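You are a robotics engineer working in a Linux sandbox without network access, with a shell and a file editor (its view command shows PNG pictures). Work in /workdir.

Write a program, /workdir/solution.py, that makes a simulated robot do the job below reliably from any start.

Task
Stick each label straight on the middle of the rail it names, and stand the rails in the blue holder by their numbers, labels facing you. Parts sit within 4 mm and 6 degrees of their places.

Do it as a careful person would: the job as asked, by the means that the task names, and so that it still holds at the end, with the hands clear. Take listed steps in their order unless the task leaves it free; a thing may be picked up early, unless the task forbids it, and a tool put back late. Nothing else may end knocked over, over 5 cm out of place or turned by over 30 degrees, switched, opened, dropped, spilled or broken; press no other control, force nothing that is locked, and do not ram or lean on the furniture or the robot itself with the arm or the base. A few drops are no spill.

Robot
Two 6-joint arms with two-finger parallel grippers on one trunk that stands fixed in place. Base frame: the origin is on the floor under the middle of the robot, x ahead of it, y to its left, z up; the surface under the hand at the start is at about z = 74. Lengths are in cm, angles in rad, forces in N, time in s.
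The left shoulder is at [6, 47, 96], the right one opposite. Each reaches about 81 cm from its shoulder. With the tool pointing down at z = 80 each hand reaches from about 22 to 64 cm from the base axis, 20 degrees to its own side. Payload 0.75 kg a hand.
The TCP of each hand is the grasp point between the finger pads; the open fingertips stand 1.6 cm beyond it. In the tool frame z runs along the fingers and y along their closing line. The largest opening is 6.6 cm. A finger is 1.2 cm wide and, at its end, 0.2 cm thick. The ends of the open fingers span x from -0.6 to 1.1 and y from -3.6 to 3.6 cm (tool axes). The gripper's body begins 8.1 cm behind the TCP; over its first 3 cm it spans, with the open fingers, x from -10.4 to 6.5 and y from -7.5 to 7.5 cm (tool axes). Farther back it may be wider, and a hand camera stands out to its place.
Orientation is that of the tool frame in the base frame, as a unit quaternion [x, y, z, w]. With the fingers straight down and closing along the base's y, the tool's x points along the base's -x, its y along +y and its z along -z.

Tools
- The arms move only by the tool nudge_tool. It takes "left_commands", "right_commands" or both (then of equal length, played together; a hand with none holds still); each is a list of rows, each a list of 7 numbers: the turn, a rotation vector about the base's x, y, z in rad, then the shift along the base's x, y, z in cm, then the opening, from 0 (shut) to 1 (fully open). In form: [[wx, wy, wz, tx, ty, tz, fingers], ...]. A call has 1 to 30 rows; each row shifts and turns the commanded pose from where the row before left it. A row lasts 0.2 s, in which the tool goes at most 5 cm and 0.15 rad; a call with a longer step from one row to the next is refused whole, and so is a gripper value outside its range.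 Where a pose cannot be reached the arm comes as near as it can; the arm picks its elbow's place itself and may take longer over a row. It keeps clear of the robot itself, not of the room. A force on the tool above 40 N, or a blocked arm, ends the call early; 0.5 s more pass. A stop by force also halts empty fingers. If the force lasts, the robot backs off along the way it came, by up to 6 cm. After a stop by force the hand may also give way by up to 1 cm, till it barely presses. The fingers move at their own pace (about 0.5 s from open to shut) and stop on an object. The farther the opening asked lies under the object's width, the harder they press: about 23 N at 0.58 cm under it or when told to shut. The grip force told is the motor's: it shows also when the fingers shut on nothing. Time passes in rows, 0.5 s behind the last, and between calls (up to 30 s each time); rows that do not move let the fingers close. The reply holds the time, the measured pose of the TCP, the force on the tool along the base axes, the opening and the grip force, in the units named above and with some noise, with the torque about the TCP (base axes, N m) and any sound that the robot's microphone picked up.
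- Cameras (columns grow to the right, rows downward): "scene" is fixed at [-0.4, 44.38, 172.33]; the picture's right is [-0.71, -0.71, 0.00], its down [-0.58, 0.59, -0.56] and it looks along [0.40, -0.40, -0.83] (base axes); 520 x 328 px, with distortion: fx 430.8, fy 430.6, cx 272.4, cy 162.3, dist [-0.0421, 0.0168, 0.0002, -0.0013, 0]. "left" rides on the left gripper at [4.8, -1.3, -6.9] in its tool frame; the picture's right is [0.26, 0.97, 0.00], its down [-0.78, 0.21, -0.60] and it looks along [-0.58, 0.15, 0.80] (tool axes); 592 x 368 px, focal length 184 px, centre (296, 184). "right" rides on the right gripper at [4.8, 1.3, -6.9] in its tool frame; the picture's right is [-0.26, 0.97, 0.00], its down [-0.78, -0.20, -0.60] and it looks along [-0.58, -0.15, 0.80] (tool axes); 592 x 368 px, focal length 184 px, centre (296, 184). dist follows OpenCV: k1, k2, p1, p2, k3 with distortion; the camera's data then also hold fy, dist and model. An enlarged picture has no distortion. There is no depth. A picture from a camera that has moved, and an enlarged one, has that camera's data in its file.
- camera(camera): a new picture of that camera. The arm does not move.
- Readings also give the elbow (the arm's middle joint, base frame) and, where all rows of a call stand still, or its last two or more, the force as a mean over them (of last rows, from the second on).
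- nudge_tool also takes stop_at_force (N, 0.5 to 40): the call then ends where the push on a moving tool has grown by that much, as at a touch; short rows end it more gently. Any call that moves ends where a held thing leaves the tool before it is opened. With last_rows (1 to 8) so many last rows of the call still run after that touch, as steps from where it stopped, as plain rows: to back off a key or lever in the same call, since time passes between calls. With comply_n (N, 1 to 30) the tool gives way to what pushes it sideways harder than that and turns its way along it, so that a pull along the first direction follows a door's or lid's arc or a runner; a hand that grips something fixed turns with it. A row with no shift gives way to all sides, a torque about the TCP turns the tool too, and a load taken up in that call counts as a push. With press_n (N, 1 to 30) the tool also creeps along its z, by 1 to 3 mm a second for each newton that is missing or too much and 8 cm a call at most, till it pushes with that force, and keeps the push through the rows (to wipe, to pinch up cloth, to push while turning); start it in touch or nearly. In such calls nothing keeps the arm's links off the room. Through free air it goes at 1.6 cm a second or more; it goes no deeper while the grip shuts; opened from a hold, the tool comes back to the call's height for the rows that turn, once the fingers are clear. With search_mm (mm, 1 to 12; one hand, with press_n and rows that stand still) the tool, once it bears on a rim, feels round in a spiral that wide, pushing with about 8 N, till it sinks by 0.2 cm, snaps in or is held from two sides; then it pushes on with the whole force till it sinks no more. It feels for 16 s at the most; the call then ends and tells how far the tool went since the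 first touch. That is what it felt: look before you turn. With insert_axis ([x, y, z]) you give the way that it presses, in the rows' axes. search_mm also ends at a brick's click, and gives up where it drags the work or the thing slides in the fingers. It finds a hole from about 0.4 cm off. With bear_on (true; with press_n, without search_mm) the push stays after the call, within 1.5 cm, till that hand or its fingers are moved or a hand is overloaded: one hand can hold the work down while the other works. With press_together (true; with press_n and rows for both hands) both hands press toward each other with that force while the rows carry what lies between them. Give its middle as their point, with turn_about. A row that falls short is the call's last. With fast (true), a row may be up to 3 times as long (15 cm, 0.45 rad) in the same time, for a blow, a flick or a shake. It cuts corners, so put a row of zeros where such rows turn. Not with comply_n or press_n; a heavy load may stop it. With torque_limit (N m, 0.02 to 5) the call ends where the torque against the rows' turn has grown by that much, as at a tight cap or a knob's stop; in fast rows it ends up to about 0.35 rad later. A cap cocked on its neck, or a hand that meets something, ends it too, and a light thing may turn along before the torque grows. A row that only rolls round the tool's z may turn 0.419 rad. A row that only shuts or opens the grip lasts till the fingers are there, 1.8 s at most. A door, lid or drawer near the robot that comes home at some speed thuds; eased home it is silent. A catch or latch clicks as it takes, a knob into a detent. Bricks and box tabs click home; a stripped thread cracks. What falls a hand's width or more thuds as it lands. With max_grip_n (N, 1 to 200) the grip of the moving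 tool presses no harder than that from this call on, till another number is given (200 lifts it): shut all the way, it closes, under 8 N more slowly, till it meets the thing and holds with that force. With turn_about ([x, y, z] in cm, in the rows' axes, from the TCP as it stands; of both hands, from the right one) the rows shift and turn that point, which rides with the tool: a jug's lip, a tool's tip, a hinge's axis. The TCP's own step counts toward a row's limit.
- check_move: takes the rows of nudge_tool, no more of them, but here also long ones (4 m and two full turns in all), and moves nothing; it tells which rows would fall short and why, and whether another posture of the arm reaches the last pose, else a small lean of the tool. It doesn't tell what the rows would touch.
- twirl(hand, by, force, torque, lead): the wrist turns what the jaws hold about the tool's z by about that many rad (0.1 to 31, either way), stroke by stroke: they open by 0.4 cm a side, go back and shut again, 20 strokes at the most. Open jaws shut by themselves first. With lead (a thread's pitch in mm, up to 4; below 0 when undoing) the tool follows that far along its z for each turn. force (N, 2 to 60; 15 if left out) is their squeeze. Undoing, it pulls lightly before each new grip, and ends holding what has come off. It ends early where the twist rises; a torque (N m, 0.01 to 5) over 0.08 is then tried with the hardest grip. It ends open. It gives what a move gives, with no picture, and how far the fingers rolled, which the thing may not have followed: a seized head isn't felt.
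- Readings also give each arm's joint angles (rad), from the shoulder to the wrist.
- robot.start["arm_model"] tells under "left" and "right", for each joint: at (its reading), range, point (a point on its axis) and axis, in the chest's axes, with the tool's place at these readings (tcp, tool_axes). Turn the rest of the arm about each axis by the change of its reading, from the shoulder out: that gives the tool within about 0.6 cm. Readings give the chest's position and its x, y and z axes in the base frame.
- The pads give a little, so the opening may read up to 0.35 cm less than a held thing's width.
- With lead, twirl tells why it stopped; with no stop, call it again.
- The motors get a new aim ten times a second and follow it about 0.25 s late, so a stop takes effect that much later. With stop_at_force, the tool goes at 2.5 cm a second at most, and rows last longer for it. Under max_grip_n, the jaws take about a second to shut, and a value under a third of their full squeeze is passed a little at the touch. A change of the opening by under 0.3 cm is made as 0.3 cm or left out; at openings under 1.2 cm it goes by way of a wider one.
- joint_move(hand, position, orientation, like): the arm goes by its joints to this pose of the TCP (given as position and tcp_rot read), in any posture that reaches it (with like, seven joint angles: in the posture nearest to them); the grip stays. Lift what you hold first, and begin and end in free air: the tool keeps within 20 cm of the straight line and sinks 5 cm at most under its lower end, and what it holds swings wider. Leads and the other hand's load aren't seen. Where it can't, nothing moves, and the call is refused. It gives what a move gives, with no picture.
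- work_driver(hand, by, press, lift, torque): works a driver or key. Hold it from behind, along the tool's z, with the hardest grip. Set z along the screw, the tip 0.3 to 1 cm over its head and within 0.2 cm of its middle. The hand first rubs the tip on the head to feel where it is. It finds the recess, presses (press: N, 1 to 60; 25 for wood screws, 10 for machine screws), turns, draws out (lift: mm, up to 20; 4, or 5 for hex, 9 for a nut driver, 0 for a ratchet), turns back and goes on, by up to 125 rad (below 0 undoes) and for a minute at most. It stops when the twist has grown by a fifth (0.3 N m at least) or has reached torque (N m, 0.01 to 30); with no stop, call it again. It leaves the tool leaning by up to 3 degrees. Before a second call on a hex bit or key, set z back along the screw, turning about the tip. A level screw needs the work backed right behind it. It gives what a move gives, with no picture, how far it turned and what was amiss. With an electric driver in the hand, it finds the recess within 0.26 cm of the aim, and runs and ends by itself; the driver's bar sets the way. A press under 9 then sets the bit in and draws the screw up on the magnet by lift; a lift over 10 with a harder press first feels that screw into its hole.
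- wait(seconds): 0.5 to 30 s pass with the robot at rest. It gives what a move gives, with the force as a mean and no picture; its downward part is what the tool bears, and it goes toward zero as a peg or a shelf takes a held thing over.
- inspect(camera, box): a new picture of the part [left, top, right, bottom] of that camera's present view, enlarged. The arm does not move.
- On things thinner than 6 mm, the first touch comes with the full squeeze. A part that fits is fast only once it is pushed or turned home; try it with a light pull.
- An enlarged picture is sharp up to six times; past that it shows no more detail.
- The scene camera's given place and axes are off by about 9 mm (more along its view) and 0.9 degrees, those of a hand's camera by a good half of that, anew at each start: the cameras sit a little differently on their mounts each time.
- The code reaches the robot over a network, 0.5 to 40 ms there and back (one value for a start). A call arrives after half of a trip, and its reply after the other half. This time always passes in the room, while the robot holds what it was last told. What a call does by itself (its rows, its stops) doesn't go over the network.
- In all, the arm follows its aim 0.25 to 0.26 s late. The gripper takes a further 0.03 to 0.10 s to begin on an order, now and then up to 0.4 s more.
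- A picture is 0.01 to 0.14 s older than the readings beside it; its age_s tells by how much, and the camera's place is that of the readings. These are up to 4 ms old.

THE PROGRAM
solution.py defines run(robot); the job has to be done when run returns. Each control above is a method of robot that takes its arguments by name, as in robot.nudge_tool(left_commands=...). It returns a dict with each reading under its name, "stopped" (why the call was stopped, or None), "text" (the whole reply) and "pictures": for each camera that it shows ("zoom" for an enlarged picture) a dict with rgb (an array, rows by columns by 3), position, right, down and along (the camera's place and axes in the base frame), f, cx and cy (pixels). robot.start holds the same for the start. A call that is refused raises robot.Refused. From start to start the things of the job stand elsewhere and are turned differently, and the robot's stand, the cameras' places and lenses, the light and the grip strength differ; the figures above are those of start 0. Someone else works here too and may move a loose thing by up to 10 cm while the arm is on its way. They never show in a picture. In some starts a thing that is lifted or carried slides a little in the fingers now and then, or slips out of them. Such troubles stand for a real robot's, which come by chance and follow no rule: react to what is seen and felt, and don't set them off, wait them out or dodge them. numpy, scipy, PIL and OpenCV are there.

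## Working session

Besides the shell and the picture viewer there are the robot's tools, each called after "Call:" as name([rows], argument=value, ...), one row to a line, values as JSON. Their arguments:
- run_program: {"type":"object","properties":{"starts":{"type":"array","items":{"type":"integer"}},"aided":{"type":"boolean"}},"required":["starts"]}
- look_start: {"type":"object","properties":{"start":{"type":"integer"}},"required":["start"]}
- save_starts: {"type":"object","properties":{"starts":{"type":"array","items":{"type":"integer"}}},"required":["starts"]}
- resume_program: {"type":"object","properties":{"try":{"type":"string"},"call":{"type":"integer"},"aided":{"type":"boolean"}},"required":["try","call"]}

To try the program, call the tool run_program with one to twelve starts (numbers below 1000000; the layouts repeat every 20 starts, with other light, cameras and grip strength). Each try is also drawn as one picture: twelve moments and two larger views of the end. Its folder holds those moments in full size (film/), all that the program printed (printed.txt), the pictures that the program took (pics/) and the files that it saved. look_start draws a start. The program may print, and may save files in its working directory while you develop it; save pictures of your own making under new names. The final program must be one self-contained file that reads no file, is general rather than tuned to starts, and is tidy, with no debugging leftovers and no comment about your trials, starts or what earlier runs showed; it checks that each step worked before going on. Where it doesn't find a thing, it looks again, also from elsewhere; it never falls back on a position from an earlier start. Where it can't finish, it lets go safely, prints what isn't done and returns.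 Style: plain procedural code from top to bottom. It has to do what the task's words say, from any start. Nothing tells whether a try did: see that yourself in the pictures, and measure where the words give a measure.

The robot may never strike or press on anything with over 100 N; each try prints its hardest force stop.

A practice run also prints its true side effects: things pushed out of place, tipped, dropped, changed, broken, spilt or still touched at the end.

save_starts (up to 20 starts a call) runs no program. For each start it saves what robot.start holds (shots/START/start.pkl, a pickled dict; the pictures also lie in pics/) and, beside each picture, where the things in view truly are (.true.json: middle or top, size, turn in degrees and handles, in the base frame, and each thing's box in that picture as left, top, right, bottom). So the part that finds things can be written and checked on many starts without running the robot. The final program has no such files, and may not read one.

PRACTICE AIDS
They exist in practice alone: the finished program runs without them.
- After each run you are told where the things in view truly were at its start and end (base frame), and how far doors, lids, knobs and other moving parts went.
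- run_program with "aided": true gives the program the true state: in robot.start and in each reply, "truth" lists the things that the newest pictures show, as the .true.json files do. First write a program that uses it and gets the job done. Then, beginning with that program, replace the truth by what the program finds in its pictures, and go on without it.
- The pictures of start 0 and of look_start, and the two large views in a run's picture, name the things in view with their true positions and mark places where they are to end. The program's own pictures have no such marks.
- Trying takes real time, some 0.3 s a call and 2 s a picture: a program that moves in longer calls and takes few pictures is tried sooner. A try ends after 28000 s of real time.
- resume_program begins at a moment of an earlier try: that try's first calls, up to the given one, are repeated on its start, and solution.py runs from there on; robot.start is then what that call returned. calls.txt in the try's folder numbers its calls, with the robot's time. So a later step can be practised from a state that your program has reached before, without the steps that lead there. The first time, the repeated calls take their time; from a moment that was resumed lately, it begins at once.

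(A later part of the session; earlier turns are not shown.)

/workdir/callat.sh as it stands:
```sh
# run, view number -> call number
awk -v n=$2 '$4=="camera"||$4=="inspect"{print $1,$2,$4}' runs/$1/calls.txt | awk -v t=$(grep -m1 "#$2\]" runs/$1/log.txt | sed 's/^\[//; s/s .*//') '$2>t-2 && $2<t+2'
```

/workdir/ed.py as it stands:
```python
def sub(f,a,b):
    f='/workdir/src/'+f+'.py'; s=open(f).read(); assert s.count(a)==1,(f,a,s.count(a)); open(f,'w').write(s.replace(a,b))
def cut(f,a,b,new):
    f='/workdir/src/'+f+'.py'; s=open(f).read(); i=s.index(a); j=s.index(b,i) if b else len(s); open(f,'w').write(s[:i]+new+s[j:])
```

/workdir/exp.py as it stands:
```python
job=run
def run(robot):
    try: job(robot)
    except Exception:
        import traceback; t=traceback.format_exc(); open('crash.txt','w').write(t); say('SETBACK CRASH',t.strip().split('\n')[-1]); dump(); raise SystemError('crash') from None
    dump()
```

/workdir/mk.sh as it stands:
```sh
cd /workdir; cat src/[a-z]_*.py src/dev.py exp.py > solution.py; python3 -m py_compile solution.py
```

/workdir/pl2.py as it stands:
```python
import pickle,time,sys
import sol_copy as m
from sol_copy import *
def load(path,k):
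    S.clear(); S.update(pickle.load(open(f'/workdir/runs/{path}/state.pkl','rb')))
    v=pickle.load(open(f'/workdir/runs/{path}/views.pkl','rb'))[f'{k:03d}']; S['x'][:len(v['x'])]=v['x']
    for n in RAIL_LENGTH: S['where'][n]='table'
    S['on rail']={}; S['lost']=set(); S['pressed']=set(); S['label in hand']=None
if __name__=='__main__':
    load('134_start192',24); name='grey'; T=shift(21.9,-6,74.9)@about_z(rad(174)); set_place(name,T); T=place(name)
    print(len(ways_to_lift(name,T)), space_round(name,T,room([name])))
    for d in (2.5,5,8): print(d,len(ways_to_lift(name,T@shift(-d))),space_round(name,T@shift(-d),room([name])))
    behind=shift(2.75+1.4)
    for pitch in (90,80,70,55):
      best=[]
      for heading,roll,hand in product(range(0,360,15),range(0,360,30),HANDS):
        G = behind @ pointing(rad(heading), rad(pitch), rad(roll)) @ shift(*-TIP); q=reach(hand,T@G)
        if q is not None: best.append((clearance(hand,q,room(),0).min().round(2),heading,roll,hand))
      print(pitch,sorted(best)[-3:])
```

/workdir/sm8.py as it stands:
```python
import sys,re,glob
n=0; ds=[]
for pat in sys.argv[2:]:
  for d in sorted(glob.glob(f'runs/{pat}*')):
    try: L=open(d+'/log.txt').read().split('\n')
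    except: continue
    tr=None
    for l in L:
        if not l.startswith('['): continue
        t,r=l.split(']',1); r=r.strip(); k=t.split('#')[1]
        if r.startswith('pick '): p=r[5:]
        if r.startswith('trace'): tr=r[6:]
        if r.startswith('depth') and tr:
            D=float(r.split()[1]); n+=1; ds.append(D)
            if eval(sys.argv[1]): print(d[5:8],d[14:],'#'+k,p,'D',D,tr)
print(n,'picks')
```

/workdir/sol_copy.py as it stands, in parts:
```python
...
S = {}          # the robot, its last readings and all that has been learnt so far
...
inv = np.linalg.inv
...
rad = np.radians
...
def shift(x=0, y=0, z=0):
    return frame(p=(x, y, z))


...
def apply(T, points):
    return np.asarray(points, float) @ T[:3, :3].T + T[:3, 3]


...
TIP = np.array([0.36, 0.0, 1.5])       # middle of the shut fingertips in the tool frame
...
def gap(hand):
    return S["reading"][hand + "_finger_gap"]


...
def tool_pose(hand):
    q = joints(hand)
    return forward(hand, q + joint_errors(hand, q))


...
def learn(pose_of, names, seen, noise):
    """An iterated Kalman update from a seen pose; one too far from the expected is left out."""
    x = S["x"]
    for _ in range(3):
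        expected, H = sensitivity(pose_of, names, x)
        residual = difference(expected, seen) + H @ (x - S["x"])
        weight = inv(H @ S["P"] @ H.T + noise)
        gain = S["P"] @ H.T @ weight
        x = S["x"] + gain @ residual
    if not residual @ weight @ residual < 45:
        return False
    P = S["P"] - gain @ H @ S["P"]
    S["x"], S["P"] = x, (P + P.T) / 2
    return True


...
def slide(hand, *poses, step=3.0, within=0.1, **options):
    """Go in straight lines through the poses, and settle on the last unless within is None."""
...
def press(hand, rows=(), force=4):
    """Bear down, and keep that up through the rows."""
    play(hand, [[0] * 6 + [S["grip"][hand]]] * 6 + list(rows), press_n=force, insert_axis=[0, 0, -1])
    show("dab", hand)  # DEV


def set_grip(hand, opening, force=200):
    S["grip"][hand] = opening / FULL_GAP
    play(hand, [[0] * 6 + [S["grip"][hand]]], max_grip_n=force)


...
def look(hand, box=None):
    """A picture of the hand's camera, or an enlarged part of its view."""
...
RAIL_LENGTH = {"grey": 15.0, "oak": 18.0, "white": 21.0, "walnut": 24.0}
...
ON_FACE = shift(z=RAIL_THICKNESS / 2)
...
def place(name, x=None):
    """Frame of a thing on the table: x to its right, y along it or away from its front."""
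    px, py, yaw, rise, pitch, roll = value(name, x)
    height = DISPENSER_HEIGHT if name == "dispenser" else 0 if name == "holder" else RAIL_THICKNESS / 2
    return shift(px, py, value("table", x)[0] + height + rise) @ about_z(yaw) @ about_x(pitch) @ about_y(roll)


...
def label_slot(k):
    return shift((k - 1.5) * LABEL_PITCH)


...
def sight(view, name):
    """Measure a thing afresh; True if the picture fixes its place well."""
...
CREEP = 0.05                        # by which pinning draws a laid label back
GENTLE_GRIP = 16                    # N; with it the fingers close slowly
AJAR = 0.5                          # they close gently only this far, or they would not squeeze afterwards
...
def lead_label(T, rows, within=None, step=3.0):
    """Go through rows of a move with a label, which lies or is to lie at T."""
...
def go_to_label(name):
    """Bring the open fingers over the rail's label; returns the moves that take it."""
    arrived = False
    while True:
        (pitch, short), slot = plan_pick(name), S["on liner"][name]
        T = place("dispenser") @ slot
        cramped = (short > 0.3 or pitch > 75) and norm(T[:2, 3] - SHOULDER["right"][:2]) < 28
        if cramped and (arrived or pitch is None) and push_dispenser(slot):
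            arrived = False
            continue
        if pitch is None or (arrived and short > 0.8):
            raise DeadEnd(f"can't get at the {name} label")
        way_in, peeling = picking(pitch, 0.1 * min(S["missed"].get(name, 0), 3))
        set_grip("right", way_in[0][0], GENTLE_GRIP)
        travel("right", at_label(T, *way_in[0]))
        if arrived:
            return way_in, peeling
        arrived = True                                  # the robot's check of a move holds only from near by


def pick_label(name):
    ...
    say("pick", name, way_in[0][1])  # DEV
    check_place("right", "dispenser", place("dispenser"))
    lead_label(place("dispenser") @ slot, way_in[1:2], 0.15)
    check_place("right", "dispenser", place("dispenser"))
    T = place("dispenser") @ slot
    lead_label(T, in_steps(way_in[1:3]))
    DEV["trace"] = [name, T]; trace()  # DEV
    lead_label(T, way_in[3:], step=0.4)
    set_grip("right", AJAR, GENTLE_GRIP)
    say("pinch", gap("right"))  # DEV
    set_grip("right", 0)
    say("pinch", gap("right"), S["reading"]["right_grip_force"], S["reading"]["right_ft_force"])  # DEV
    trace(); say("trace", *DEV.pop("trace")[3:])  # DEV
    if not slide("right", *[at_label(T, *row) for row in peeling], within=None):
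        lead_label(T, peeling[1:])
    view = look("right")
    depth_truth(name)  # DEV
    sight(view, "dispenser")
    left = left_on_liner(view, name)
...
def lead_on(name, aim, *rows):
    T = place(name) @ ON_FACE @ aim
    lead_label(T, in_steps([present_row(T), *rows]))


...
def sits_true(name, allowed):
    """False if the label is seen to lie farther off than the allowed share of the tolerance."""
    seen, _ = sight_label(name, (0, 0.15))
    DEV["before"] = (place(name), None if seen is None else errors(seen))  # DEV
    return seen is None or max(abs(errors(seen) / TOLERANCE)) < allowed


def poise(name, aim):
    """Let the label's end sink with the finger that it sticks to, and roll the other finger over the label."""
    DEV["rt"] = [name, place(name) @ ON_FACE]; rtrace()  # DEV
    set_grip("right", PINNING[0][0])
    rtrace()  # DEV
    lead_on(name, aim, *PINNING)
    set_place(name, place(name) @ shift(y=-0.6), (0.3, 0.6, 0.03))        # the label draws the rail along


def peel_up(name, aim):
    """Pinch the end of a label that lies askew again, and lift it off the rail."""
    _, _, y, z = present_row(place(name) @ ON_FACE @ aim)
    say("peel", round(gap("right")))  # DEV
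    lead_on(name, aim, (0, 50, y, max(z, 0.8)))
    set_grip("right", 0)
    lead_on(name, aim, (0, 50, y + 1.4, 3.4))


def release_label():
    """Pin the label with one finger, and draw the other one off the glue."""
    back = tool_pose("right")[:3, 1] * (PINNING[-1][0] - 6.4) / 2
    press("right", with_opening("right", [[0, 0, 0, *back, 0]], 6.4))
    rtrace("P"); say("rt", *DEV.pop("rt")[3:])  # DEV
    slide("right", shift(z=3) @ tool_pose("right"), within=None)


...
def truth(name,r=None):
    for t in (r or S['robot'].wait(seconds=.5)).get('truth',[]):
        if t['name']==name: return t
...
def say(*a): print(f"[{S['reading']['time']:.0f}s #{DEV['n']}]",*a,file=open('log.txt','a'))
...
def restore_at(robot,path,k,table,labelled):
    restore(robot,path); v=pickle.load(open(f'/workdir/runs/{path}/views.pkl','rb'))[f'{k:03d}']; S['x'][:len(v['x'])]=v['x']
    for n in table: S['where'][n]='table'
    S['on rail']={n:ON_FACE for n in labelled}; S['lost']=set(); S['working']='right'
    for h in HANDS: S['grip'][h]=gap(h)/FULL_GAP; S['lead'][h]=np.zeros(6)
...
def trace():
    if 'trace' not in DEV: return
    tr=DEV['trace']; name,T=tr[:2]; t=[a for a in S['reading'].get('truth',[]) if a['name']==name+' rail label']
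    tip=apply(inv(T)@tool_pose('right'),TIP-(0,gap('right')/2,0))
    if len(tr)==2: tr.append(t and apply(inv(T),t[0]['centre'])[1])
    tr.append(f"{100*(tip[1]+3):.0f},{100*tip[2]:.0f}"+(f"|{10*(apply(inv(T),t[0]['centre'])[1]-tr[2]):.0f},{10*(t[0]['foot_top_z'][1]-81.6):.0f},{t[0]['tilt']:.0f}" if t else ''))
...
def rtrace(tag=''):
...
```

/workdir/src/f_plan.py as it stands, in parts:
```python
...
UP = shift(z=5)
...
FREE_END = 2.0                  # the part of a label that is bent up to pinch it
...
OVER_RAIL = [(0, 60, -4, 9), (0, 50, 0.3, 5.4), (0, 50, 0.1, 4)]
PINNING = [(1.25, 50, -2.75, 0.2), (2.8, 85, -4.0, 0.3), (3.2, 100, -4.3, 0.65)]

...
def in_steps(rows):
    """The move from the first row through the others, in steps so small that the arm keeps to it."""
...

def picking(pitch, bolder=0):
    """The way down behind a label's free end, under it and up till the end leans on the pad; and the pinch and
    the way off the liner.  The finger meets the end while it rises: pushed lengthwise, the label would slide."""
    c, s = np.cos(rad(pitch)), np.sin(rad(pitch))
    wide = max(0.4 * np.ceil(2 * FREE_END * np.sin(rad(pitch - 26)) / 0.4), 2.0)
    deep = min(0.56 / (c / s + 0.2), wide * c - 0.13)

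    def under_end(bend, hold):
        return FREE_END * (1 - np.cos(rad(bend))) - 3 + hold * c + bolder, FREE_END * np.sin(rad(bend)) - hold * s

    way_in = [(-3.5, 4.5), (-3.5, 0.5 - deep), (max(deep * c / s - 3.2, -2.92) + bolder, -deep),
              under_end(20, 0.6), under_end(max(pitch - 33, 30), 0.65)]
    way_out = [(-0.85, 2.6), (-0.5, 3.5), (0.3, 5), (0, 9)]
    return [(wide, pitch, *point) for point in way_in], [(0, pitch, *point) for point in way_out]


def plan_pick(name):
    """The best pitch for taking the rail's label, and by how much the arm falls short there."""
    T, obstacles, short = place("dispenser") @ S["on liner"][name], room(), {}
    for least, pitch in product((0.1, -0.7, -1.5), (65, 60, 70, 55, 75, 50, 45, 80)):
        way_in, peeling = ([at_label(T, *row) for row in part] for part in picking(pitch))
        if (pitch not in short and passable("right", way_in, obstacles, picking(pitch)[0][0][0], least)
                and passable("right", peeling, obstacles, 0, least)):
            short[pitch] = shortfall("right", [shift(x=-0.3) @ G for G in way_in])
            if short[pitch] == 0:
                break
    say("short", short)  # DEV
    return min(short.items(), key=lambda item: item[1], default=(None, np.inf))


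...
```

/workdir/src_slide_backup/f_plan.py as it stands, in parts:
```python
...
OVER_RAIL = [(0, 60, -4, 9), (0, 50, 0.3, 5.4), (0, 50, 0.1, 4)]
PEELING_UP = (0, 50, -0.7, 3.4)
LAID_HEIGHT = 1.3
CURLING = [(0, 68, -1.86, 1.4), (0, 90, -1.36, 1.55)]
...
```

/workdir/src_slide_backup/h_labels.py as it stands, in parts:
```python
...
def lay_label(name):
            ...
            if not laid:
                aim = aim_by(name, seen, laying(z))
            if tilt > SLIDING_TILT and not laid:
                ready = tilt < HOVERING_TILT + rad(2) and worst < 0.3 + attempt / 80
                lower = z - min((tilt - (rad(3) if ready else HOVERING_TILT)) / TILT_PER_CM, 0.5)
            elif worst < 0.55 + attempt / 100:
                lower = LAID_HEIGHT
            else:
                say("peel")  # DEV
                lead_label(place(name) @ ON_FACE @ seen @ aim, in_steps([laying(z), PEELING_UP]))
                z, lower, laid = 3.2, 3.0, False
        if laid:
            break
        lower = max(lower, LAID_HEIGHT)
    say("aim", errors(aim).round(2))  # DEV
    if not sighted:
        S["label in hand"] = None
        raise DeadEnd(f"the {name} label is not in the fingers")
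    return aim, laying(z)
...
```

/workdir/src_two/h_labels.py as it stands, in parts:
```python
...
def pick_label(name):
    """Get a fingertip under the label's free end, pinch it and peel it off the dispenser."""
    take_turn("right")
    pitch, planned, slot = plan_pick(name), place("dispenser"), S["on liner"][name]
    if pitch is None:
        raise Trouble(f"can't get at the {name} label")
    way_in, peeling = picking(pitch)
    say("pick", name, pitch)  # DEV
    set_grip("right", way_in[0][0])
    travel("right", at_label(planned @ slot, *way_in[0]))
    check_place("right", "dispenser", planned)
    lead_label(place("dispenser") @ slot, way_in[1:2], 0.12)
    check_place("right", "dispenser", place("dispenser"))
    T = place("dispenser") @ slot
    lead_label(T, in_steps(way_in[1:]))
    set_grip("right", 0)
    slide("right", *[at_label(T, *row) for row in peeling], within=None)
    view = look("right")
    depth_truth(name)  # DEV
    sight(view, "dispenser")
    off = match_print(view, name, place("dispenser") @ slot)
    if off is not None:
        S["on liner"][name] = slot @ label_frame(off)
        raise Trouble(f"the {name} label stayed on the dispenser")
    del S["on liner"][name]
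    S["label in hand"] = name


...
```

```bash
cd /workdir && bash callat.sh 148_start223 203; bash callat.sh 148_start225 66; bash callat.sh 148_start223 202; bash callat.sh 148_start225 65; cat > exp_pk.py <<'EOF'
PK={'148_start223':(202,'walnut',65,1070,1110,['grey','oak','white']),'148_start225':(65,'oak',65,360,395,['grey'])}
def setup(robot):
    global name,T,pitch,y0
    path=[p for p,c in PK.items() if c[3]<=robot.start['time']<=c[4]][0]; k,name,pitch=PK[path][:3]; done=PK[path][5]
    restore_at(robot,path.strip(),k,[n for n in RAIL_LENGTH if n not in done],[]); S['on liner']={n:label_slot(k) for n,k in (('white',0),('grey',1),('walnut',2),('oak',3)) if n not in done}; S['label in hand']=None
    T=place('dispenser')@S['on liner'][name]; S['missed']={}
def tr(tag=''):
    t=truth(name+' rail label',S['reading']) or truth(name+' rail label'); tip=apply(inv(T)@tool_pose('right'),TIP-(0,gap('right')/2,0))
    print(tag,f"{100*(tip[1]+3):.0f},{100*tip[2]:.0f} g{gap('right'):.1f}"+(f"|{10*apply(inv(T),t['centre'])[1]:.0f},{10*(t['foot_top_z'][1]-81.6):.0f},{t['tilt']:.0f}" if t else ''),end=';')
    if DEV.get('zoom'):
        k=DEV['z']=DEV.get('z',0)+1; cv2.imwrite(f'z{k}.png',S['robot'].inspect(camera='right',box=[216,85,396,197])['pictures']['zoom']['rgb'][...,::-1])
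EOF
cat exp_pk.py - > exp.py <<'EOF'
def run(robot):
    setup(robot); S['grip']['right']=0
    y=apply(inv(T),truth(name+' rail label')['centre'])[1]
    lead_label(T,[(0,75,y+2,3)]); lead_label(T,in_steps([(0,75,y+2,3),(0,75,y+2,.3)]))
    press('right',force=2); tr()
    for k in range(4):
        press('right',[[0,0,0,*T[:3,1]*-.3,0]]*3,2); tr(); print(S['reading']['right_ft_force'],truth('part label dispenser') and truth('part label dispenser')['centre'])
    slide('right',UP@tool_pose('right')); tr()
EOF
bash mk.sh
```

```text
1051 1104.2 camera
1053 1105.5 inspect
321 388.5 camera
1039 1094.5 camera
1042 1096.4 camera
309 378.2 camera
312 380.4 camera
```

Call:
resume_program(try="148_start225", call=321, aided=true)

```text
start 225: the program ran to its end; ended at 419 s after 29 calls; force stops 0; side effects: none; picture: runs/149_start225/film.png
truly, at the start (base frame, cm): walnut rail middle [29.4, 9.4, 74.9], turned -88.0 degrees; walnut rail label middle [29.9, -47.3, 81.6], turned -83.0 degrees; white rail middle [42.6, 31.5, 74.9], turned -116.0 degrees; white rail label middle [28.5, -35.3, 81.6], turned -83.0 degrees; oak rail middle [23.7, 17.0, 74.9], turned -91.0 degrees; oak rail label middle [30.6, -53.2, 81.6], turned -83.0 degrees; grey rail middle [26.9, -15.7, 74.9], turned -60.0 degrees; grey rail label middle [29.2, -41.3, 81.6], turned -83.0 degrees; labelling leaflet middle [65.6, -10.5, 87.3], turned -80.0 degrees; part label dispenser middle [33.6, -43.8, 77.7], turned -83.0 degrees
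truly, at the end (base frame, cm): walnut rail middle [29.4, 9.4, 74.9], turned -88.0 degrees; walnut rail label middle [29.8, -47.3, 81.5], turned -83.0 degrees; white rail middle [42.6, 31.5, 74.9], turned -116.0 degrees; white rail label middle [28.5, -35.3, 81.5], turned -83.0 degrees; oak rail middle [26.1, -12.1, 74.9], turned 0.0 degrees; oak rail label middle [34.6, -52.7, 81.5], turned -82.0 degrees; grey rail middle [42.0, -23.8, 82.3], turned -90.0 degrees; grey rail label middle [41.1, -23.7, 82.1], turned -90.0 degrees; part label dispenser middle [33.6, -43.8, 77.7], turned -83.0 degrees; label roll box middle [73.0, -59.0, 77.5], turned -85.0 degrees
 941,12 g0.0|44,0,0; 885,9 g0.0|44,0,0;[6.9, -1.6, 2.5] [33.6, -43.8, 77.7]
 812,12 g0.0|44,0,0;[8.7, -0.7, 3.6] [33.6, -43.8, 77.7]
 740,11 g0.0|44,0,0;[8.6, -1.4, 6.0] [33.6, -43.8, 77.7]
 655,12 g0.0|44,0,0;[8.1, -0.5, 5.8] [33.6, -43.8, 77.7]
 658,524 g0.0|44,0,0;
```

```bash
cd /workdir && cat exp_pk.py - > exp.py <<'EOF'
def run(robot):
    setup(robot); S['grip']['right']=0
    y=apply(inv(T),truth(name+' rail label')['centre'])[1]
    p=55; g=6.4
    def front(y,z): return (g,p,y-g*np.sin(rad(p)),z-g*np.cos(rad(p)))
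    lead_label(T,[front(3.8,4)]); lead_label(T,in_steps([front(3.8,4),front(3.8,.3)]))
    press('right',force=2); tr()
    for k in range(2):
        press('right',[[0,0,0,*T[:3,1]*-.3,g/6.6]]*3,2); tr(); print(S['reading']['right_ft_force'],truth('part label dispenser') and truth('part label dispenser')['centre'])
    slide('right',shift(z=7)@tool_pose('right')); tr()
    y=apply(inv(T),truth(name+' rail label')['centre'])[1]
    lead_label(T,[(0,75,y+3.5,3)]); lead_label(T,in_steps([(0,75,y+3.5,3),(0,75,y+3.5,.3)]))
    press('right',force=2); tr()
    for k in range(4):
        press('right',[[0,0,0,*T[:3,1]*-.3,0]]*3,2); tr(); print(S['reading']['right_ft_force'],truth('part label dispenser') and truth('part label dispenser')['centre'])
    slide('right',UP@tool_pose('right')); tr()
EOF
bash mk.sh
```

```text
(no output)
```

Call:
resume_program(try="148_start225", call=321, aided=true)

```text
start 225: the program ran to its end; ended at 451 s after 53 calls; force stops 0; side effects: none; picture: runs/150_start225/film.png
truly, at the start (base frame, cm): walnut rail middle [29.4, 9.4, 74.9], turned -88.0 degrees; walnut rail label middle [29.9, -47.3, 81.6], turned -83.0 degrees; white rail middle [42.6, 31.5, 74.9], turned -116.0 degrees; white rail label middle [28.5, -35.3, 81.6], turned -83.0 degrees; oak rail middle [23.7, 17.0, 74.9], turned -91.0 degrees; oak rail label middle [30.6, -53.2, 81.6], turned -83.0 degrees; grey rail middle [26.9, -15.7, 74.9], turned -60.0 degrees; grey rail label middle [29.2, -41.3, 81.6], turned -83.0 degrees; labelling leaflet middle [65.6, -10.5, 87.3], turned -80.0 degrees; part label dispenser middle [33.6, -43.8, 77.7], turned -83.0 degrees
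truly, at the end (base frame, cm): walnut rail middle [29.4, 9.4, 74.9], turned -88.0 degrees; walnut rail label middle [29.8, -47.3, 81.5], turned -84.0 degrees; white rail middle [42.6, 31.5, 74.9], turned -116.0 degrees; white rail label middle [28.5, -35.3, 81.5], turned -84.0 degrees; oak rail middle [26.1, -12.1, 74.9], turned 0.0 degrees; oak rail label middle [34.6, -52.7, 81.5], turned -82.0 degrees; grey rail middle [42.0, -23.8, 82.3], turned -90.0 degrees; grey rail label middle [41.1, -23.7, 82.1], turned -90.0 degrees; part label dispenser middle [33.6, -43.8, 77.7], turned -84.0 degrees; label roll box middle [73.0, -59.0, 77.5], turned -85.0 degrees
 149,-367 g6.4|44,0,0; 95,-372 g6.5|44,0,0;[7.1, -1.1, 0.2] [33.6, -43.8, 77.7]
 24,-377 g6.5|44,0,0;[6.9, -1.1, 2.0] [33.6, -43.8, 77.7]
 37,330 g6.4|44,0,0; 1099,9 g0.0|44,0,0; 1045,8 g0.0|44,0,0;[9.1, -0.1, 2.2] [33.6, -43.8, 77.7]
 986,8 g0.0|44,0,0;[9.2, -0.5, 6.2] [33.6, -43.8, 77.7]
 893,13 g0.0|44,0,0;[8.8, -0.6, 6.7] [33.6, -43.8, 77.7]
 811,14 g0.0|44,0,0;[8.6, -0.4, 6.4] [33.6, -43.8, 77.7]
 810,522 g0.0|44,0,0;
```

```bash
cd /workdir && bash callat.sh 148_start227 30; sed -i "s/^PK={/PK={'148_start227':(30,'grey',65,150,200,[]),/" exp_pk.py; cat >> exp_pk.py <<'EOF'
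def st():
    t=truth(name+' rail label',S['reading']) or truth(name+' rail label'); top=t['foot_top_z'][1]-81.6
    th=np.arcsin(np.clip(top/2,0,1)); return top,t['tilt'],apply(inv(T),t['centre'])[1]-(1-np.cos(th))
def ue(p,bend,hold): return 2*(1-np.cos(rad(bend)))-3+hold*np.cos(rad(p)),2*np.sin(rad(bend))-hold*np.sin(rad(p))
def at(n,g,p):
    global name,T
    name=n; set_grip('right',g,GENTLE_GRIP); T=place('dispenser')@S['on liner'][name]
    lead_label(T,[(g,p,-3.5,4.5)]); lead_label(T,[(g,p,-3.5,.5)],.15); sight(look('right'),'dispenser'); T=place('dispenser')@S['on liner'][name]
EOF
cat exp_pk.py - > exp.py <<'EOF'
def run(robot):
    setup(robot); p=65; g=6.4
    for n in ('grey','walnut','white','oak'):
        at(n,g,p)
        lead_label(T,in_steps([(g,p,-3.5,.5),(g,p,-3.5,-.3),(g,p,-2.7,-2.3),(g,p,-2.2,-2.3)])); tr()
        for row in in_steps([(g,p,-2.2,-2.3),(g,p,*ue(p,42,.7))])[1::2]:
            lead_label(T,[row],step=.4); tr()
        for y,z in ((-1.8,1),(-1.6,1.1),(-1.4,1.2),(-1.2,1.25),(-1,1.25),(-.7,1.25)):
            lead_label(T,[(g,p,y,z)]); tr()
        lead_label(T,[(g,p,-2.5,-1)],step=.4); tr('back');lead_label(T,[(g,p,-4.5,-1)]); tr(); lead_label(T,[(g,p,-4.5,4)])
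        print()
EOF
bash mk.sh
```

```text
96 168.5 camera
98 169.6 camera
```

Call:
resume_program(try="148_start227", call=98, aided=true)

```text
start 227: the program ran to its end; ended at 276 s after 128 calls; force stops 0; side effects: none; picture: runs/151_start227/film.png
truly, at the start (base frame, cm): walnut rail middle [42.7, -1.4, 74.9], turned -82.0 degrees; walnut rail label middle [47.3, -62.8, 81.6], turned -87.0 degrees; white rail middle [39.6, 23.9, 74.9], turned 5.0 degrees; white rail label middle [46.7, -50.8, 81.6], turned -87.0 degrees; oak rail middle [43.0, 7.5, 74.9], turned -90.0 degrees; oak rail label middle [47.6, -68.8, 81.6], turned -87.0 degrees; grey rail middle [32.5, -22.0, 74.9], turned 27.0 degrees; grey rail label middle [47.0, -56.8, 81.6], turned -87.0 degrees
truly, at the end (base frame, cm): walnut rail middle [42.7, -1.4, 74.9], turned -82.0 degrees; walnut rail label middle [47.3, -62.8, 81.5], turned -87.0 degrees; white rail middle [39.6, 23.9, 74.9], turned 5.0 degrees; white rail label middle [46.7, -50.8, 81.5], turned -87.0 degrees; oak rail middle [43.0, 7.5, 74.9], turned -90.0 degrees; oak rail label middle [47.6, -68.8, 81.5], turned -87.0 degrees; grey rail middle [36.5, -23.8, 74.9], turned 0.0 degrees; part label dispenser middle [51.3, -59.6, 77.7], turned -87.0 degrees; label roll box middle [83.0, -69.0, 77.5], turned -85.0 degrees
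 79,-235 g6.4|4,0,0; 81,-175 g6.4|4,0,0; 100,-101 g6.4|4,6,0; 98,-45 g6.4|5,9,0; 63,4 g6.4|5,9,0; 68,68 g6.4|6,13,0; 132,112 g6.4|9,18,0; 140,113 g6.4|9,18,0; 164,129 g6.4|11,19,0; 183,128 g6.4|13,20,0; 211,132 g6.4|14,20,0; 241,126 g6.4|14,19,0;back 84,-70 g6.4|4,5,0; -130,-98 g6.4|4,0,0;
 89,-227 g6.4|4,0,0; 87,-187 g6.4|4,0,0; 118,-91 g6.4|5,8,0; 86,-41 g6.4|5,10,12; 68,2 g6.4|5,10,12; 75,62 g6.4|6,16,19; 106,92 g6.4|7,20,24; 143,115 g6.4|8,24,30; 166,133 g6.4|9,26,33; 189,138 g6.4|10,27,35; 211,134 g6.4|10,29,38; 232,126 g6.4|11,30,42;back 87,-70 g6.4|4,7,8; -150,-104 g6.4|4,0,1;
 85,-233 g6.4|4,0,0; 77,-185 g6.4|4,0,0; 84,-121 g6.4|4,1,0; 76,-55 g6.4|4,6,0; 71,7 g6.4|5,10,0; 85,78 g6.4|6,14,0; 111,95 g6.4|8,17,0; 138,107 g6.4|9,18,0; 156,114 g6.4|10,19,0; 174,123 g6.4|12,20,0; 212,134 g6.4|13,20,0; 239,128 g6.4|13,19,0;back 86,-78 g6.4|4,6,0; -141,-85 g6.4|4,0,0;
 84,-224 g6.4|3,0,0; 72,-194 g6.4|3,0,0; 91,-119 g6.4|4,5,0; 91,-27 g6.4|5,10,0; 60,-4 g6.4|4,9,0; 69,75 g6.4|6,14,0; 136,109 g6.4|9,18,0; 157,127 g6.4|10,19,0; 164,151 g6.4|11,19,0; 181,135 g6.4|12,20,0; 221,143 g6.4|13,20,0; 237,141 g6.4|13,19,0;back 73,-67 g6.4|4,6,0; -154,-106 g6.4|3,0,0;
```

```bash
cd /workdir && python3 sm8.py 'D>1.1 or D<0' 126_ | cut -c1-200; python3 sm8.py 'True' 139_ 148_ | python3 -c "
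import sys,numpy as np
R=[]
for l in sys.stdin:
    w=l.split()
    if len(w)<11: continue
    try: top=int(w[9].split('|')[1].split(',')[1]); R.append((int(w[4]),round(int(w[4])-np.degrees(np.arcsin(min(top/20,1)))),float(w[6])))
    except: pass
for p in sorted({r[0] for r in R}): print(p,' '.join(f'{d}'+('*' if not 0<D<1.1 else '') for q,d,D in sorted(R) if q==p))
"
```

```text
126 127 #31 grey 65 D 1.23 9,-79|0,0,0 36,-4|0,5,0 60,41|1,10,0 76,74|2,13,0 202,134|6,26,24
126 145 #132 walnut 70 D 1.34 -1,-90|0,0,0 28,6|0,5,0 44,28|1,9,0 67,79|2,17,18 191,129|6,27,25
126 198 #34 grey 70 D -9.83 14,-88|0,-18,74 31,-3|0,-18,74 58,45|0,-18,74 81,74|0,-18,74 182,112|0,-18,74
126 198 #54 oak 65 D -6.95 19,-101|0,0,0 44,-2|0,5,0 54,32|1,10,10 79,61|3,12,12 169,127|31,0,0
32 picks
55 28 31
65 21* 24 28 28 28 28 28 28 28* 32* 32 32 32 32 32 32 32 32 32 32 32 32 32* 35* 35 35 35 35 35 38
70 26 26 29 29 29 29 29 29 29 29 29 29 29 29 29 33 33 33 33 37 37 37 37 37 37
75 22* 26 26 26 26* 31 31 31 31 31 31 31 31 31 31* 31* 34 34 34 34 34 34* 45 75*
80 27
```

```bash
cd /workdir && cat >> exp_pk.py <<'EOF'
def trial(steps,y0):
    out='.'
    for k,f in enumerate(steps):
        f(); top,t,sh=st()
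        if out=='.' and t>4: out=str(k)
        if top<.15 and sh-y0>.4: return 'P'+str(k)
    return out
def reset(g,p,deep):
    set_grip('right',g,GENTLE_GRIP); lead_label(T,[(g,p,-3.8,-.3)],step=.6); lead_label(T,[(g,p,-3.5,1.2)]); lead_label(T,[(g,p,-3.5,.5-deep)],.15)
def current(p):
    w,_=picking(p); g=w[0][0]
    return g,-w[2][3],[lambda:lead_label(T,in_steps(w[1:3])),lambda:lead_label(T,w[3:4],step=.4),lambda:lead_label(T,w[4:],step=.4),lambda:set_grip('right',1.25,GENTLE_GRIP)]
def series(variant,p,N,names=('grey','walnut','white','oak')):
    for n in names:
        g,deep,steps=variant(p); at(n,g,p); y0=st()[2]; s=''
        for k in range(N):
            reset(g,p,min(deep,.8)); r=trial(steps,y0); s+=r
            if 'P' in r or len(s.replace('.',''))>2: break
        set_grip('right',g,GENTLE_GRIP); lead_label(T,[(g,p,-4.3,-.3)],step=.6); s+=f' {st()[2]-y0:.1f}'; lead_label(T,[(g,p,-4.3,4)]); print(variant.__name__,p,n,s)
EOF
cat exp_pk.py - > exp.py <<'EOF'
def run(robot):
    setup(robot); series(current,70,25)
EOF
bash mk.sh
```

```text
(no output)
```

Call:
resume_program(try="148_start227", call=98, aided=true)

```text
start 227: the program ran to its end; ended at 818 s after 722 calls; force stops 0; side effects: none; picture: runs/152_start227/film.png
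truly, at the start (base frame, cm): walnut rail middle [42.7, -1.4, 74.9], turned -82.0 degrees; walnut rail label middle [47.3, -62.8, 81.6], turned -87.0 degrees; white rail middle [39.6, 23.9, 74.9], turned 5.0 degrees; white rail label middle [46.7, -50.8, 81.6], turned -87.0 degrees; oak rail middle [43.0, 7.5, 74.9], turned -90.0 degrees; oak rail label middle [47.6, -68.8, 81.6], turned -87.0 degrees; grey rail middle [32.5, -22.0, 74.9], turned 27.0 degrees; grey rail label middle [47.0, -56.8, 81.6], turned -87.0 degrees
truly, at the end (base frame, cm): walnut rail middle [42.7, -1.4, 74.9], turned -82.0 degrees; walnut rail label middle [49.0, -62.7, 81.5], turned -90.0 degrees; white rail middle [39.6, 23.9, 74.9], turned 5.0 degrees; white rail label middle [46.7, -50.8, 81.5], turned -87.0 degrees; oak rail middle [43.0, 7.5, 74.9], turned -90.0 degrees; oak rail label middle [47.6, -68.8, 81.5], turned -87.0 degrees; grey rail middle [36.5, -23.8, 74.9], turned 0.0 degrees; part label dispenser middle [51.3, -59.6, 77.7], turned -87.0 degrees; label roll box middle [83.0, -69.0, 77.5], turned -85.0 degrees
current 70 grey ......P3 2.4
current 70 walnut .........P3 1.7
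current 70 white ......................... 0.0
current 70 oak ......................... 0.0
```

```bash
cd /workdir; cat exp_pk.py - > exp.py <<'EOF'
def run(robot):
    setup(robot); p=70
    for n,f in (('grey',16),('walnut',3),('white',16),('oak',3)):
        g,deep,steps=current(p); at(n,g,p); y0=st()[2]; s=''
        for th in np.repeat((46,42,38,34,30,26,22,18,14,10),2):
            reset(g,p,.8); steps[0](); lead_label(T,[(g,p,*ue(p,a,.65)) for a in (20,33) if a<th-3]+[(g,p,*ue(p,th,.65))],step=.4)
            top,t,sh=st(); s+=f' {top*10:.0f}'+(f't{t}' if t>3 else '')
            t0=S['reading']['time']; set_grip('right',1.25,f); top,t,sh=st(); dt=S['reading']['time']-t0
            if t>4 or top<.15: s+=f'>{top*10:.0f},{t},{sh-y0:.1f}'; break
        set_grip('right',g,GENTLE_GRIP); lead_label(T,[(g,p,-4.3,-.3)],step=.6); lead_label(T,[(g,p,-4.3,4)]); print(n,f,s,dt)
EOF
bash mk.sh
```

```text
(no output)
```

Call:
resume_program(try="148_start227", call=98, aided=true)

```text
start 227: the program ran to its end; ended at 437 s after 294 calls; force stops 0; side effects: lb label oak is still touched; picture: runs/153_start227/film.png
truly, at the start (base frame, cm): walnut rail middle [42.7, -1.4, 74.9], turned -82.0 degrees; walnut rail label middle [47.3, -62.8, 81.6], turned -87.0 degrees; white rail middle [39.6, 23.9, 74.9], turned 5.0 degrees; white rail label middle [46.7, -50.8, 81.6], turned -87.0 degrees; oak rail middle [43.0, 7.5, 74.9], turned -90.0 degrees; oak rail label middle [47.6, -68.8, 81.6], turned -87.0 degrees; grey rail middle [32.5, -22.0, 74.9], turned 27.0 degrees; grey rail label middle [47.0, -56.8, 81.6], turned -87.0 degrees
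truly, at the end (base frame, cm): walnut rail middle [42.7, -1.4, 74.9], turned -82.0 degrees; walnut rail label middle [46.5, -51.0, 82.1], turned -87.0 degrees; white rail middle [39.6, 23.9, 74.9], turned 5.0 degrees; oak rail middle [43.0, 7.5, 74.9], turned -90.0 degrees; oak rail label middle [45.0, -69.0, 84.6], turned -86.0 degrees; grey rail middle [36.5, -23.8, 74.9], turned 0.0 degrees; part label dispenser middle [51.3, -59.6, 77.7], turned -87.0 degrees; label roll box middle [83.0, -69.0, 77.5], turned -85.0 degrees
grey 16  16 19t22>28,36,-0.4 1.0999999999999943
walnut 3  15 15 14 14 14 13 13 13 10 12t14 10t9>18,17,0.1 1.5
white 16  17t11>24,11,-0.1 1.1000000000000227
oak 3  16 17 14 14 14 13 14t7 13t17 14t15>20,20,-0.2 1.5
```

```bash
cd /workdir && pkill -f pl3.py; cat exp_pk.py - > exp.py <<'EOF'
def run(robot):
    setup(robot); p=70
    for n,f in (('grey',1),('walnut',2),('white',1),('oak',16)):
        g=3.6; at(n,g,p); y0=st()[2]; s=''
        for th in (25,20,20,15,15,10,10,5,0,0):
            reset(g,p,.8); lead_label(T,in_steps([(g,p,-3.5,-.3),(g,p,-2.9,-.9)]))
            if th: lead_label(T,[(g,p,*ue(p,th,.6))],step=.4)
            top,t,sh=st(); s+=f' {top*10:.0f}'+(f't{t}' if t>3 else '')
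            t0=S['reading']['time']; set_grip('right',1.6,f); top,t,sh=st(); dt=S['reading']['time']-t0; s+=f'>{top*10:.0f}'
            if t>4 or top<.15: s+=f',{t},{sh-y0:.1f}'
            if t>4 or sh-y0>.4: break
        set_grip('right',g,GENTLE_GRIP); lead_label(T,[(g,p,-4.3,-.3)],step=.6); lead_label(T,[(g,p,-4.3,4)]); print(n,f,s,dt)
EOF
bash mk.sh
```

```text
(no output)
```

Call:
resume_program(try="148_start227", call=98, aided=true)

```text
start 227: the program ran to its end; ended at 411 s after 256 calls; force stops 0; side effects: none; picture: runs/154_start227/film.png
truly, at the start (base frame, cm): walnut rail middle [42.7, -1.4, 74.9], turned -82.0 degrees; walnut rail label middle [47.3, -62.8, 81.6], turned -87.0 degrees; white rail middle [39.6, 23.9, 74.9], turned 5.0 degrees; white rail label middle [46.7, -50.8, 81.6], turned -87.0 degrees; oak rail middle [43.0, 7.5, 74.9], turned -90.0 degrees; oak rail label middle [47.6, -68.8, 81.6], turned -87.0 degrees; grey rail middle [32.5, -22.0, 74.9], turned 27.0 degrees; grey rail label middle [47.0, -56.8, 81.6], turned -87.0 degrees
truly, at the end (base frame, cm): walnut rail middle [42.7, -1.4, 74.9], turned -82.0 degrees; walnut rail label middle [48.3, -62.8, 81.5], turned -88.0 degrees; white rail middle [39.6, 23.9, 74.9], turned 5.0 degrees; white rail label middle [46.9, -50.8, 81.5], turned -87.0 degrees; oak rail middle [43.0, 7.5, 74.9], turned -90.0 degrees; oak rail label middle [44.1, -69.0, 84.3], turned -87.0 degrees; grey rail middle [36.5, -23.8, 74.9], turned 0.0 degrees; part label dispenser middle [51.3, -59.6, 77.7], turned -87.0 degrees; label roll box middle [83.0, -69.0, 77.5], turned -85.0 degrees
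grey 1  7>18 5>16 5>17 2>15 2>12 0>13,15,0.3 1.6999999999999886
walnut 2  6>17 6>17 6>17 5>17 3>15 1>4 1.8999999999999773
white 1  9>18 7>17 6>16 2>15 2>15 0>0,0,0.0 0>13,41,0.1 1.7000000000000455
oak 16  9>18 7>17 7>17 4>17,13,-0.2 1.099999999999966
```

```bash
cd /workdir && grep "#9[1-7]\]" runs/148_start231/log.txt | cut -c1-220; grep "#12[0-9]\]\|#13[0-2]\]" runs/148_start228/log.txt | grep "match\|peel" | cut -c1-80;  grep "#1[01][0-9]\]" runs/148_start230/log.txt | grep "match\|peel\|tip" | sed 's/(.rail.*//' | cut -c1-80 | sed -n 5,24p
```

```text
[568s #91] pushed [-0.36  2.37  0.    0.    0.   -0.1 ]
[568s #91] short {70: 1.8, 75: 0}
[574s #91] short {70: 2.3, 75: 0.6, 80: 0}
[580s #91] push [0, 0, 0]
[582s #92] check dispenser [-0.03 -0.   -0.  ] True
[600s #92] pushing [-5.48  0.13 -2.8 ] [-19.7, -5.0, 15.4]
[602s #94] pushed [-0.37  1.63  0.    0.    0.   -0.07]
[602s #94] short {70: 0.5, 75: 0}
[609s #94] short {70: 1.4, 75: 0}
[611s #94] pick white 75
[611s #95] check dispenser [-0.17 -0.09 -0.  ] True
[614s #96] check dispenser [ 0.08  0.04 -0.  ] True
[619s #96] pinch 1.05
[620s #96] STOP row 1 (right hand): 67 N (the re [ 27.5 -46.6  84.5] 0.0 set_grip<pick_label<advance<work<run<run
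[620s #96] pinch 0.0 32.9 [-1.7, -1.0, 1.7]
[620s #96] trace 15,-81|0,0,0 33,21|1,10,0 79,74|4,15,0 213,123|14,23,8
[622s #97] depth 0.57 [0.02 0.34]
[622s #97] match white [ 0.31 -1.11] [-15.4   0. ] 0.29
[622s #97] match white [ 0.03 -1.87] [13.3  0. ] 0.14
[622s #97] match white [0.4  0.97] [-15.3   0. ] 0.14
[774s #122] match walnut [-0.13  0.6 ] [ 0.9 29.4] 0.95
[777s #123] match walnut [0.05 0.  ] [-0.5 20.7] 0.97
[780s #124] match walnut [-0.13 -0.24] [ 0.3 12.2] 0.98
[782s #125] match walnut [ 0.06 -0.03] [-0.1  9.7] 0.99
[785s #126] match walnut [ 0.06 -0.07] [0.  3.8] 0.99
[785s #127] match walnut [ 0.08 -0.06] [-0.   3.2] 0.99
[790s #128] match walnut [ 0.08 -0.07] [-0.1  0. ] 0.98
[803s #129] match walnut [0.14 0.51] [0.6 1.1] 0.94
[803s #129] peel 3
[825s #130] match walnut [-0.   -0.14] [1.5 0. ] 0.98
[828s #131] match walnut [-0.   -0.16] [1.7 0. ] 0.99
[830s #132] match walnut [ 0.   -0.13] [1.7 0. ] 0.99
[662s #108] tip [-0.08 -0.75  3.34] 
[664s #109] match white [-1.12 -1.61] [ 9.6 57. ] 0.52
[664s #109] tip [ 0.04 -0.91  3.18] 
[666s #110] match white [ 0.03 -1.27] [-0.5 40.1] 0.78
[666s #110] tip [ 0.05 -1.12  2.91] 
[670s #111] match white [0.08 0.17] [-1.1 21.3] 0.92
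[670s #111] tip [0.09 0.06 2.43] 
[673s #112] match white [0.18 0.21] [ 0.1 13.3] 0.93
[673s #112] tip [ 0.23 -0.05  2.09] 
[675s #113] match white [0.03 0.41] [ 0.4 25.8] 0.89
[675s #113] tip [ 0.14 -0.14  2.03] 
[678s #114] match white [0.14 0.22] [-0.  15.9] 0.93
[678s #114] tip [ 0.21 -0.62  1.54] 
[680s #115] match white [0.05 0.09] [-0.  10.7] 0.94
[680s #115] tip [ 0.13 -0.79  1.28] 
[680s #116] match white [0.06 0.09] [-0.3  9.7] 0.94
[680s #116] tip [ 0.13 -0.8   1.28] 
[684s #117] match white [0.05 0.15] [0.2 4.5] 0.94
[684s #117] tip [ 0.08 -0.88  0.71] 
[695s #118] match white [-0.13  0.72] [0.1 0. ] 0.91
```

```bash
cd /workdir && grep -h "STOP row.* N " runs/*/log.txt | cut -c1-150; grep "#6[7-9]\]\|#[78][0-9]\]" runs/148_start223/log.txt | cut -c1-90 | grep -v reading | head -32; grep "DEAD" pl3.out | grep stand | head -20
```

```text
[132s #24] STOP row 1 (right hand): 41 N (the re [ 25.5 -50.8  82.2] 0.06 follow<slide<creep<push_dispenser<go_to_label<pick_label
[163s #27] STOP row 1 (right hand): 51 N (the re [ 25.5 -50.8  82.2] 0.06 follow<slide<creep<push_dispenser<go_to_label<pick_label
[221s #33] STOP row 1 (right hand): 46 N (the re [ 23.3 -56.6  82.3] 0.0 follow<slide<creep<push_dispenser<go_to_label<pick_label
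[249s #36] STOP row 1 (right hand): 51 N (the re [ 23.2 -56.7  82.2] 0.09 follow<slide<creep<push_dispenser<go_to_label<pick_label
[304s #42] STOP row 1 (right hand): 46 N (the re [ 23.3 -56.7  82.3] 0.01 follow<slide<creep<push_dispenser<go_to_label<pick_label
[189s #30] STOP row 1 (right hand): 46 N (the re [ 24.8 -52.2  82.3] 0.0 follow<slide<creep<push_dispenser<go_to_label<pick_label
[220s #34] STOP row 1 (right hand): 44 N (the re [ 24.9 -52.   82.3] 0.0 follow<slide<creep<push_dispenser<go_to_label<pick_label
[253s #38] STOP row 1 (right hand): 43 N (the re [ 25.3 -52.1  82.4] 0.0 follow<slide<creep<push_dispenser<go_to_label<pick_label
[284s #42] STOP row 1 (right hand): 46 N (the re [ 25.2 -51.9  82.3] 0.0 follow<slide<creep<push_dispenser<go_to_label<pick_label
[317s #46] STOP row 1 (right hand): 44 N (the re [ 25.3 -51.7  82.3] 0.03 follow<slide<creep<push_dispenser<go_to_label<pick_label
[350s #50] STOP row 1 (right hand): 49 N (the re [ 25.2 -51.4  82.3] 0.0 follow<slide<creep<push_dispenser<go_to_label<pick_label
[381s #54] STOP row 1 (right hand): 40 N (the re [ 25.4 -51.3  82.3] 0.0 follow<slide<creep<push_dispenser<go_to_label<pick_label
[1373s #241] STOP row 1 (right hand): 43 N (the re [ 30.8 -18.2  77.7] 5.45 follow<settle<slide<put_down<carry<advance
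[1375s #241] STOP row 2 (right hand): 42 N (the re [ 30.8 -18.1  77.7] 5.45 follow<slide<put_down<carry<advance<work
[1654s #291] STOP row 1 (right hand): 42 N (the re [ 33.  -21.3  78.9] 0.0 follow<slide<lead_label<lay_label<stick_label<advance
[878s #4] STOP row 1 (right hand): 144 N (the r [32.8 -9.7 77.8] 4.47 press<release_label<run<<module><_run_code<_run_module_as_main
[1050s #163] STOP row 1 (right hand): 40 N (the re [ 32.1 -57.2  84.4] 0.0 set_grip<pick_label<advance<work<run<run
[620s #96] STOP row 1 (right hand): 67 N (the re [ 27.5 -46.6  84.5] 0.0 set_grip<pick_label<advance<work<run<run
[356s #67] check grey [-0.01 -0.01  0.  ] True
[363s #67] shut [ 38.99 -19.73  76.02] [-5.5, -4.1, 6.1] gap 5.42 33.0  
[365s #67] STOP row 5 (right hand): the held thing left the tool; the commanded pose is no
[365s #67] SETBACK the right arm was stopped with the grey rail
[365s #67]   truth [[33.7, -21.3, 74.9], 105.0, 0]
[375s #68] carry grey right [ 34. -21.]
[386s #69] check grey [-0.05  0.03 -0.  ] True
[386s #70] check grey [-0.01  0.06  0.  ] True
[393s #70] shut [ 33.49 -21.31  75.89] [-3.4, -4.2, 6.2] gap 5.42 32.9  
[394s #71] slip [-0.01  0.09  0.09  0.    0.    0.  ]
[396s #72] slip [-0.01  0.13  0.1   0.   -0.    0.  ]
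[400s #73] check grey [ 0.02 -0.15 -0.  ] True
[400s #73] carry grey right [ 34. -21.]
[404s #74] check grey [-0.    0.05  0.  ] True
[405s #75] check grey [-0.    0.08 -0.  ] True
[412s #75] shut [ 33.49 -20.99  76.05] [-0.4, 0.3, 3.7] gap 5.42 33.5  
[413s #76] slip [-0.01 -0.05 -0.02 -0.01 -0.    0.01]
[414s #77] slip [-0.01 -0.05 -0.03 -0.01 -0.    0.01]
[419s #78] check grey [ 0.   -0.08 -0.  ] True
[419s #78] carry grey right [ 34. -21.]
[422s #79] check grey [-0.03  0.05  0.  ] True
[425s #80] check grey [-0.01  0.01 -0.  ] True
[432s #80] shut [ 33.49 -21.11  75.95] [1.1, -0.5, 4.8] gap 5.42 33.5  
[433s #81] slip [-0.01  0.11 -0.01 -0.    0.    0.  ]
[434s #82] slip [-0.01  0.14 -0.01 -0.   -0.    0.  ]
[438s #83] check grey [-0.02 -0.15 -0.  ] True
[438s #83] carry grey right [ 34. -21.]
[441s #84] check grey [0.02 0.1  0.  ] True
[442s #85] check grey [-0.02  0.02 -0.  ] True
[448s #85] shut [ 33.85 -21.08  76.04] [-1.0, -1.3, 5.2] gap 5.42 32.9  
[450s #86] slip [-0.01 -0.03 -0.06 -0.01 -0.    0.01]
[451s #87] slip [-0.01 -0.03 -0.07 -0.01 -0.    0.01]
139_start120 23 oak stand 21.71 -4.16 3.14 DEAD 4
114_start202 23 white stand 23.93 -23.89 3.14 DEAD 25
139_start145 23 grey stand 22.94 -7.02 3.14 DEAD 34
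139_start145 23 oak stand 22.96 -4.73 3.14 DEAD 35
139_start145 23 white stand 23.22 -18.97 3.14 DEAD 11
139_start145 23 walnut stand 23.53 -3.51 -0.0 DEAD 5
139_start126 23 oak stand 20.39 -8.71 -2.88 DEAD 3
139_start126 23 white stand 18.31 -6.08 3.14 DEAD 3
139_start126 23 walnut stand 23.65 -2.36 0.0 DEAD 5
114_start209 23 grey stand 34.74 -22.53 3.14 DEAD 5
114_start209 23 white stand 20.67 -24.04 2.88 DEAD 3
139_start131 23 grey stand 23.94 -27.21 3.14 DEAD 4
139_start131 23 white stand 21.28 8.64 0.26 DEAD 4
139_start131 23 walnut stand 22.53 -17.95 3.14 DEAD 5
139_start196 23 white stand 23.45 -7.18 3.14 DEAD 6
105_start199 23 grey stand 44.93 -24.58 3.14 DEAD 4
139_start120 23 grey stand 20.9 -17.82 3.14 DEAD 3
139_start120 23 white stand 19.59 -11.01 -0.0 DEAD 3
114_start202 23 oak stand 23.4 -20.11 3.14 DEAD 5
114_start202 23 white stand 22.2 -15.3 3.14 DEAD 4
```

```bash
cd /workdir && grep "carry\|pick \|SETBACK" runs/096_start191/log.txt | cut -c1-60 | grep white | head -5; grep "carry\|pick \|SETBACK" runs/114_start198/log.txt | cut -c1-60 | grep walnut | head -4; grep "carry\|pick \|SETBACK\|raise" runs/134_start1{27,45}/log.txt -h | cut -c1-60 | grep white | head -12
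cat > e2.py <<'EOF'
from ed import *
cut('f_plan','def picking','def plan_pick','''def picking(pitch, bolder=0):
    """The way down behind a label's free end, under it and up till the end leans on the pad; and the way off
    the liner.  The finger meets the end while it rises: pushed lengthwise, the label would slide."""
    c, s, bend = np.cos(rad(pitch)), np.sin(rad(pitch)), rad(max(pitch - 42, 24))
    wide = max(0.4 * np.ceil(2 * FREE_END * np.sin(rad(pitch - 26)) / 0.4), 2.0)
    deep = min(0.56 / (c / s + 0.2), wide * c - 0.13)
    way_in = [(-3.5, 4.5), (-3.5, 0.5 - deep), (max(deep * c / s - 3.2, -2.92) + bolder, -deep),
              (FREE_END * (1 - np.cos(bend)) - 3 + 0.6 * c + bolder, FREE_END * np.sin(bend) - 0.6 * s)]
    way_out = [(-0.85, 2.6), (-0.5, 3.5), (0.3, 5), (0, 9)]
    return [(wide, pitch, *point) for point in way_in], [(0, pitch, *point) for point in way_out]


''')
sub('h_labels','GENTLE_GRIP = 16                    # N','GENTLE_GRIP = 1.5                   # N')
sub('h_labels','set_grip("right", way_in[0][0], GENTLE_GRIP)','set_grip("right", way_in[0][0])')
sub('h_labels','''    set_grip("right", AJAR, GENTLE_GRIP)
    say("pinch", gap("right"))  # DEV
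''','''    for _ in range(3):
        if gap("right") > AJAR + 0.2:
            set_grip("right", AJAR, GENTLE_GRIP)
            say("pinch", gap("right"))  # DEV
    trace()  # DEV
''')
sub('h_labels','''                poise(name, aim)
                if sits_true(name, allowed + 0.3):
                    break
''','''                break
''')
cut('h_labels','def poise','def peel_up','')
cut('h_labels','def peel_up','    back = tool_pose','''def release_label(name, aim):
    """Let the label's end sink with the finger that it sticks to, and roll the hand till the other finger pins
    the label.  Then the first one can be drawn off the glue without taking label and rail along."""
    DEV["rt"] = [name, place(name) @ ON_FACE]; rtrace()  # DEV
    set_grip("right", PINNING[0][0])
    rtrace()  # DEV
    lead_on(name, aim, *PINNING)
''')
sub('h_labels','''        peel_up(name, aim)
''','''        say("peel")  # DEV
        lead_on(name, aim, PEELING_UP)
''')
sub('h_labels','    release_label()\n','    release_label(name, aim)\n')
sub('f_plan','PINNING = [','PEELING_UP = (0, 50, -0.7, 3.4)\nPINNING = [')
EOF
python3 e2.py; sed -i 's/set_grip(.right.,g,GENTLE_GRIP)/set_grip("right",g)/g; s/lambda:lead_label(T,w\[4:\],step=.4),//; s/set_grip(.right.,1.25,GENTLE_GRIP)/set_grip("right",1.6,GENTLE_GRIP)/' exp_pk.py; cat exp_pk.py - > exp.py <<'EOF'
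def run(robot):
    setup(robot); series(current,75,18,('grey','walnut')); series(current,65,18,('white','oak'))
EOF
bash mk.sh
```

```text
[575s #115] SETBACK no way to handle the white rail where it
[773s #152] carry white left [ 30. -18.]
[862s #161] carry white left [ 30. -18.]
[1020s #175] pick white 75
[1046s #179] SETBACK the white is not where it was
[567s #95] carry walnut right [ 32. -48.]
[610s #100] pick walnut 70
[634s #104] SETBACK the walnut is not where it was
[565s #95] carry white left [ 30. -21.]
[584s #97] SETBACK the white is not where it was
[587s #97] carry white left [ 30. -21.]
[593s #98] SETBACK the white is not where it was
[596s #98] carry white left [ 30. -21.]
[640s #103] pick white 70
[731s #117] raise white right [0.8 0. ]
[501s #84] carry white left [ 26. -12.]
[530s #86] SETBACK the left arm was stopped with the white r
[535s #87] carry white left [ 26. -12.]
[549s #89] SETBACK the white is not where it was
[554s #89] carry white left [ 26. -12.]
```

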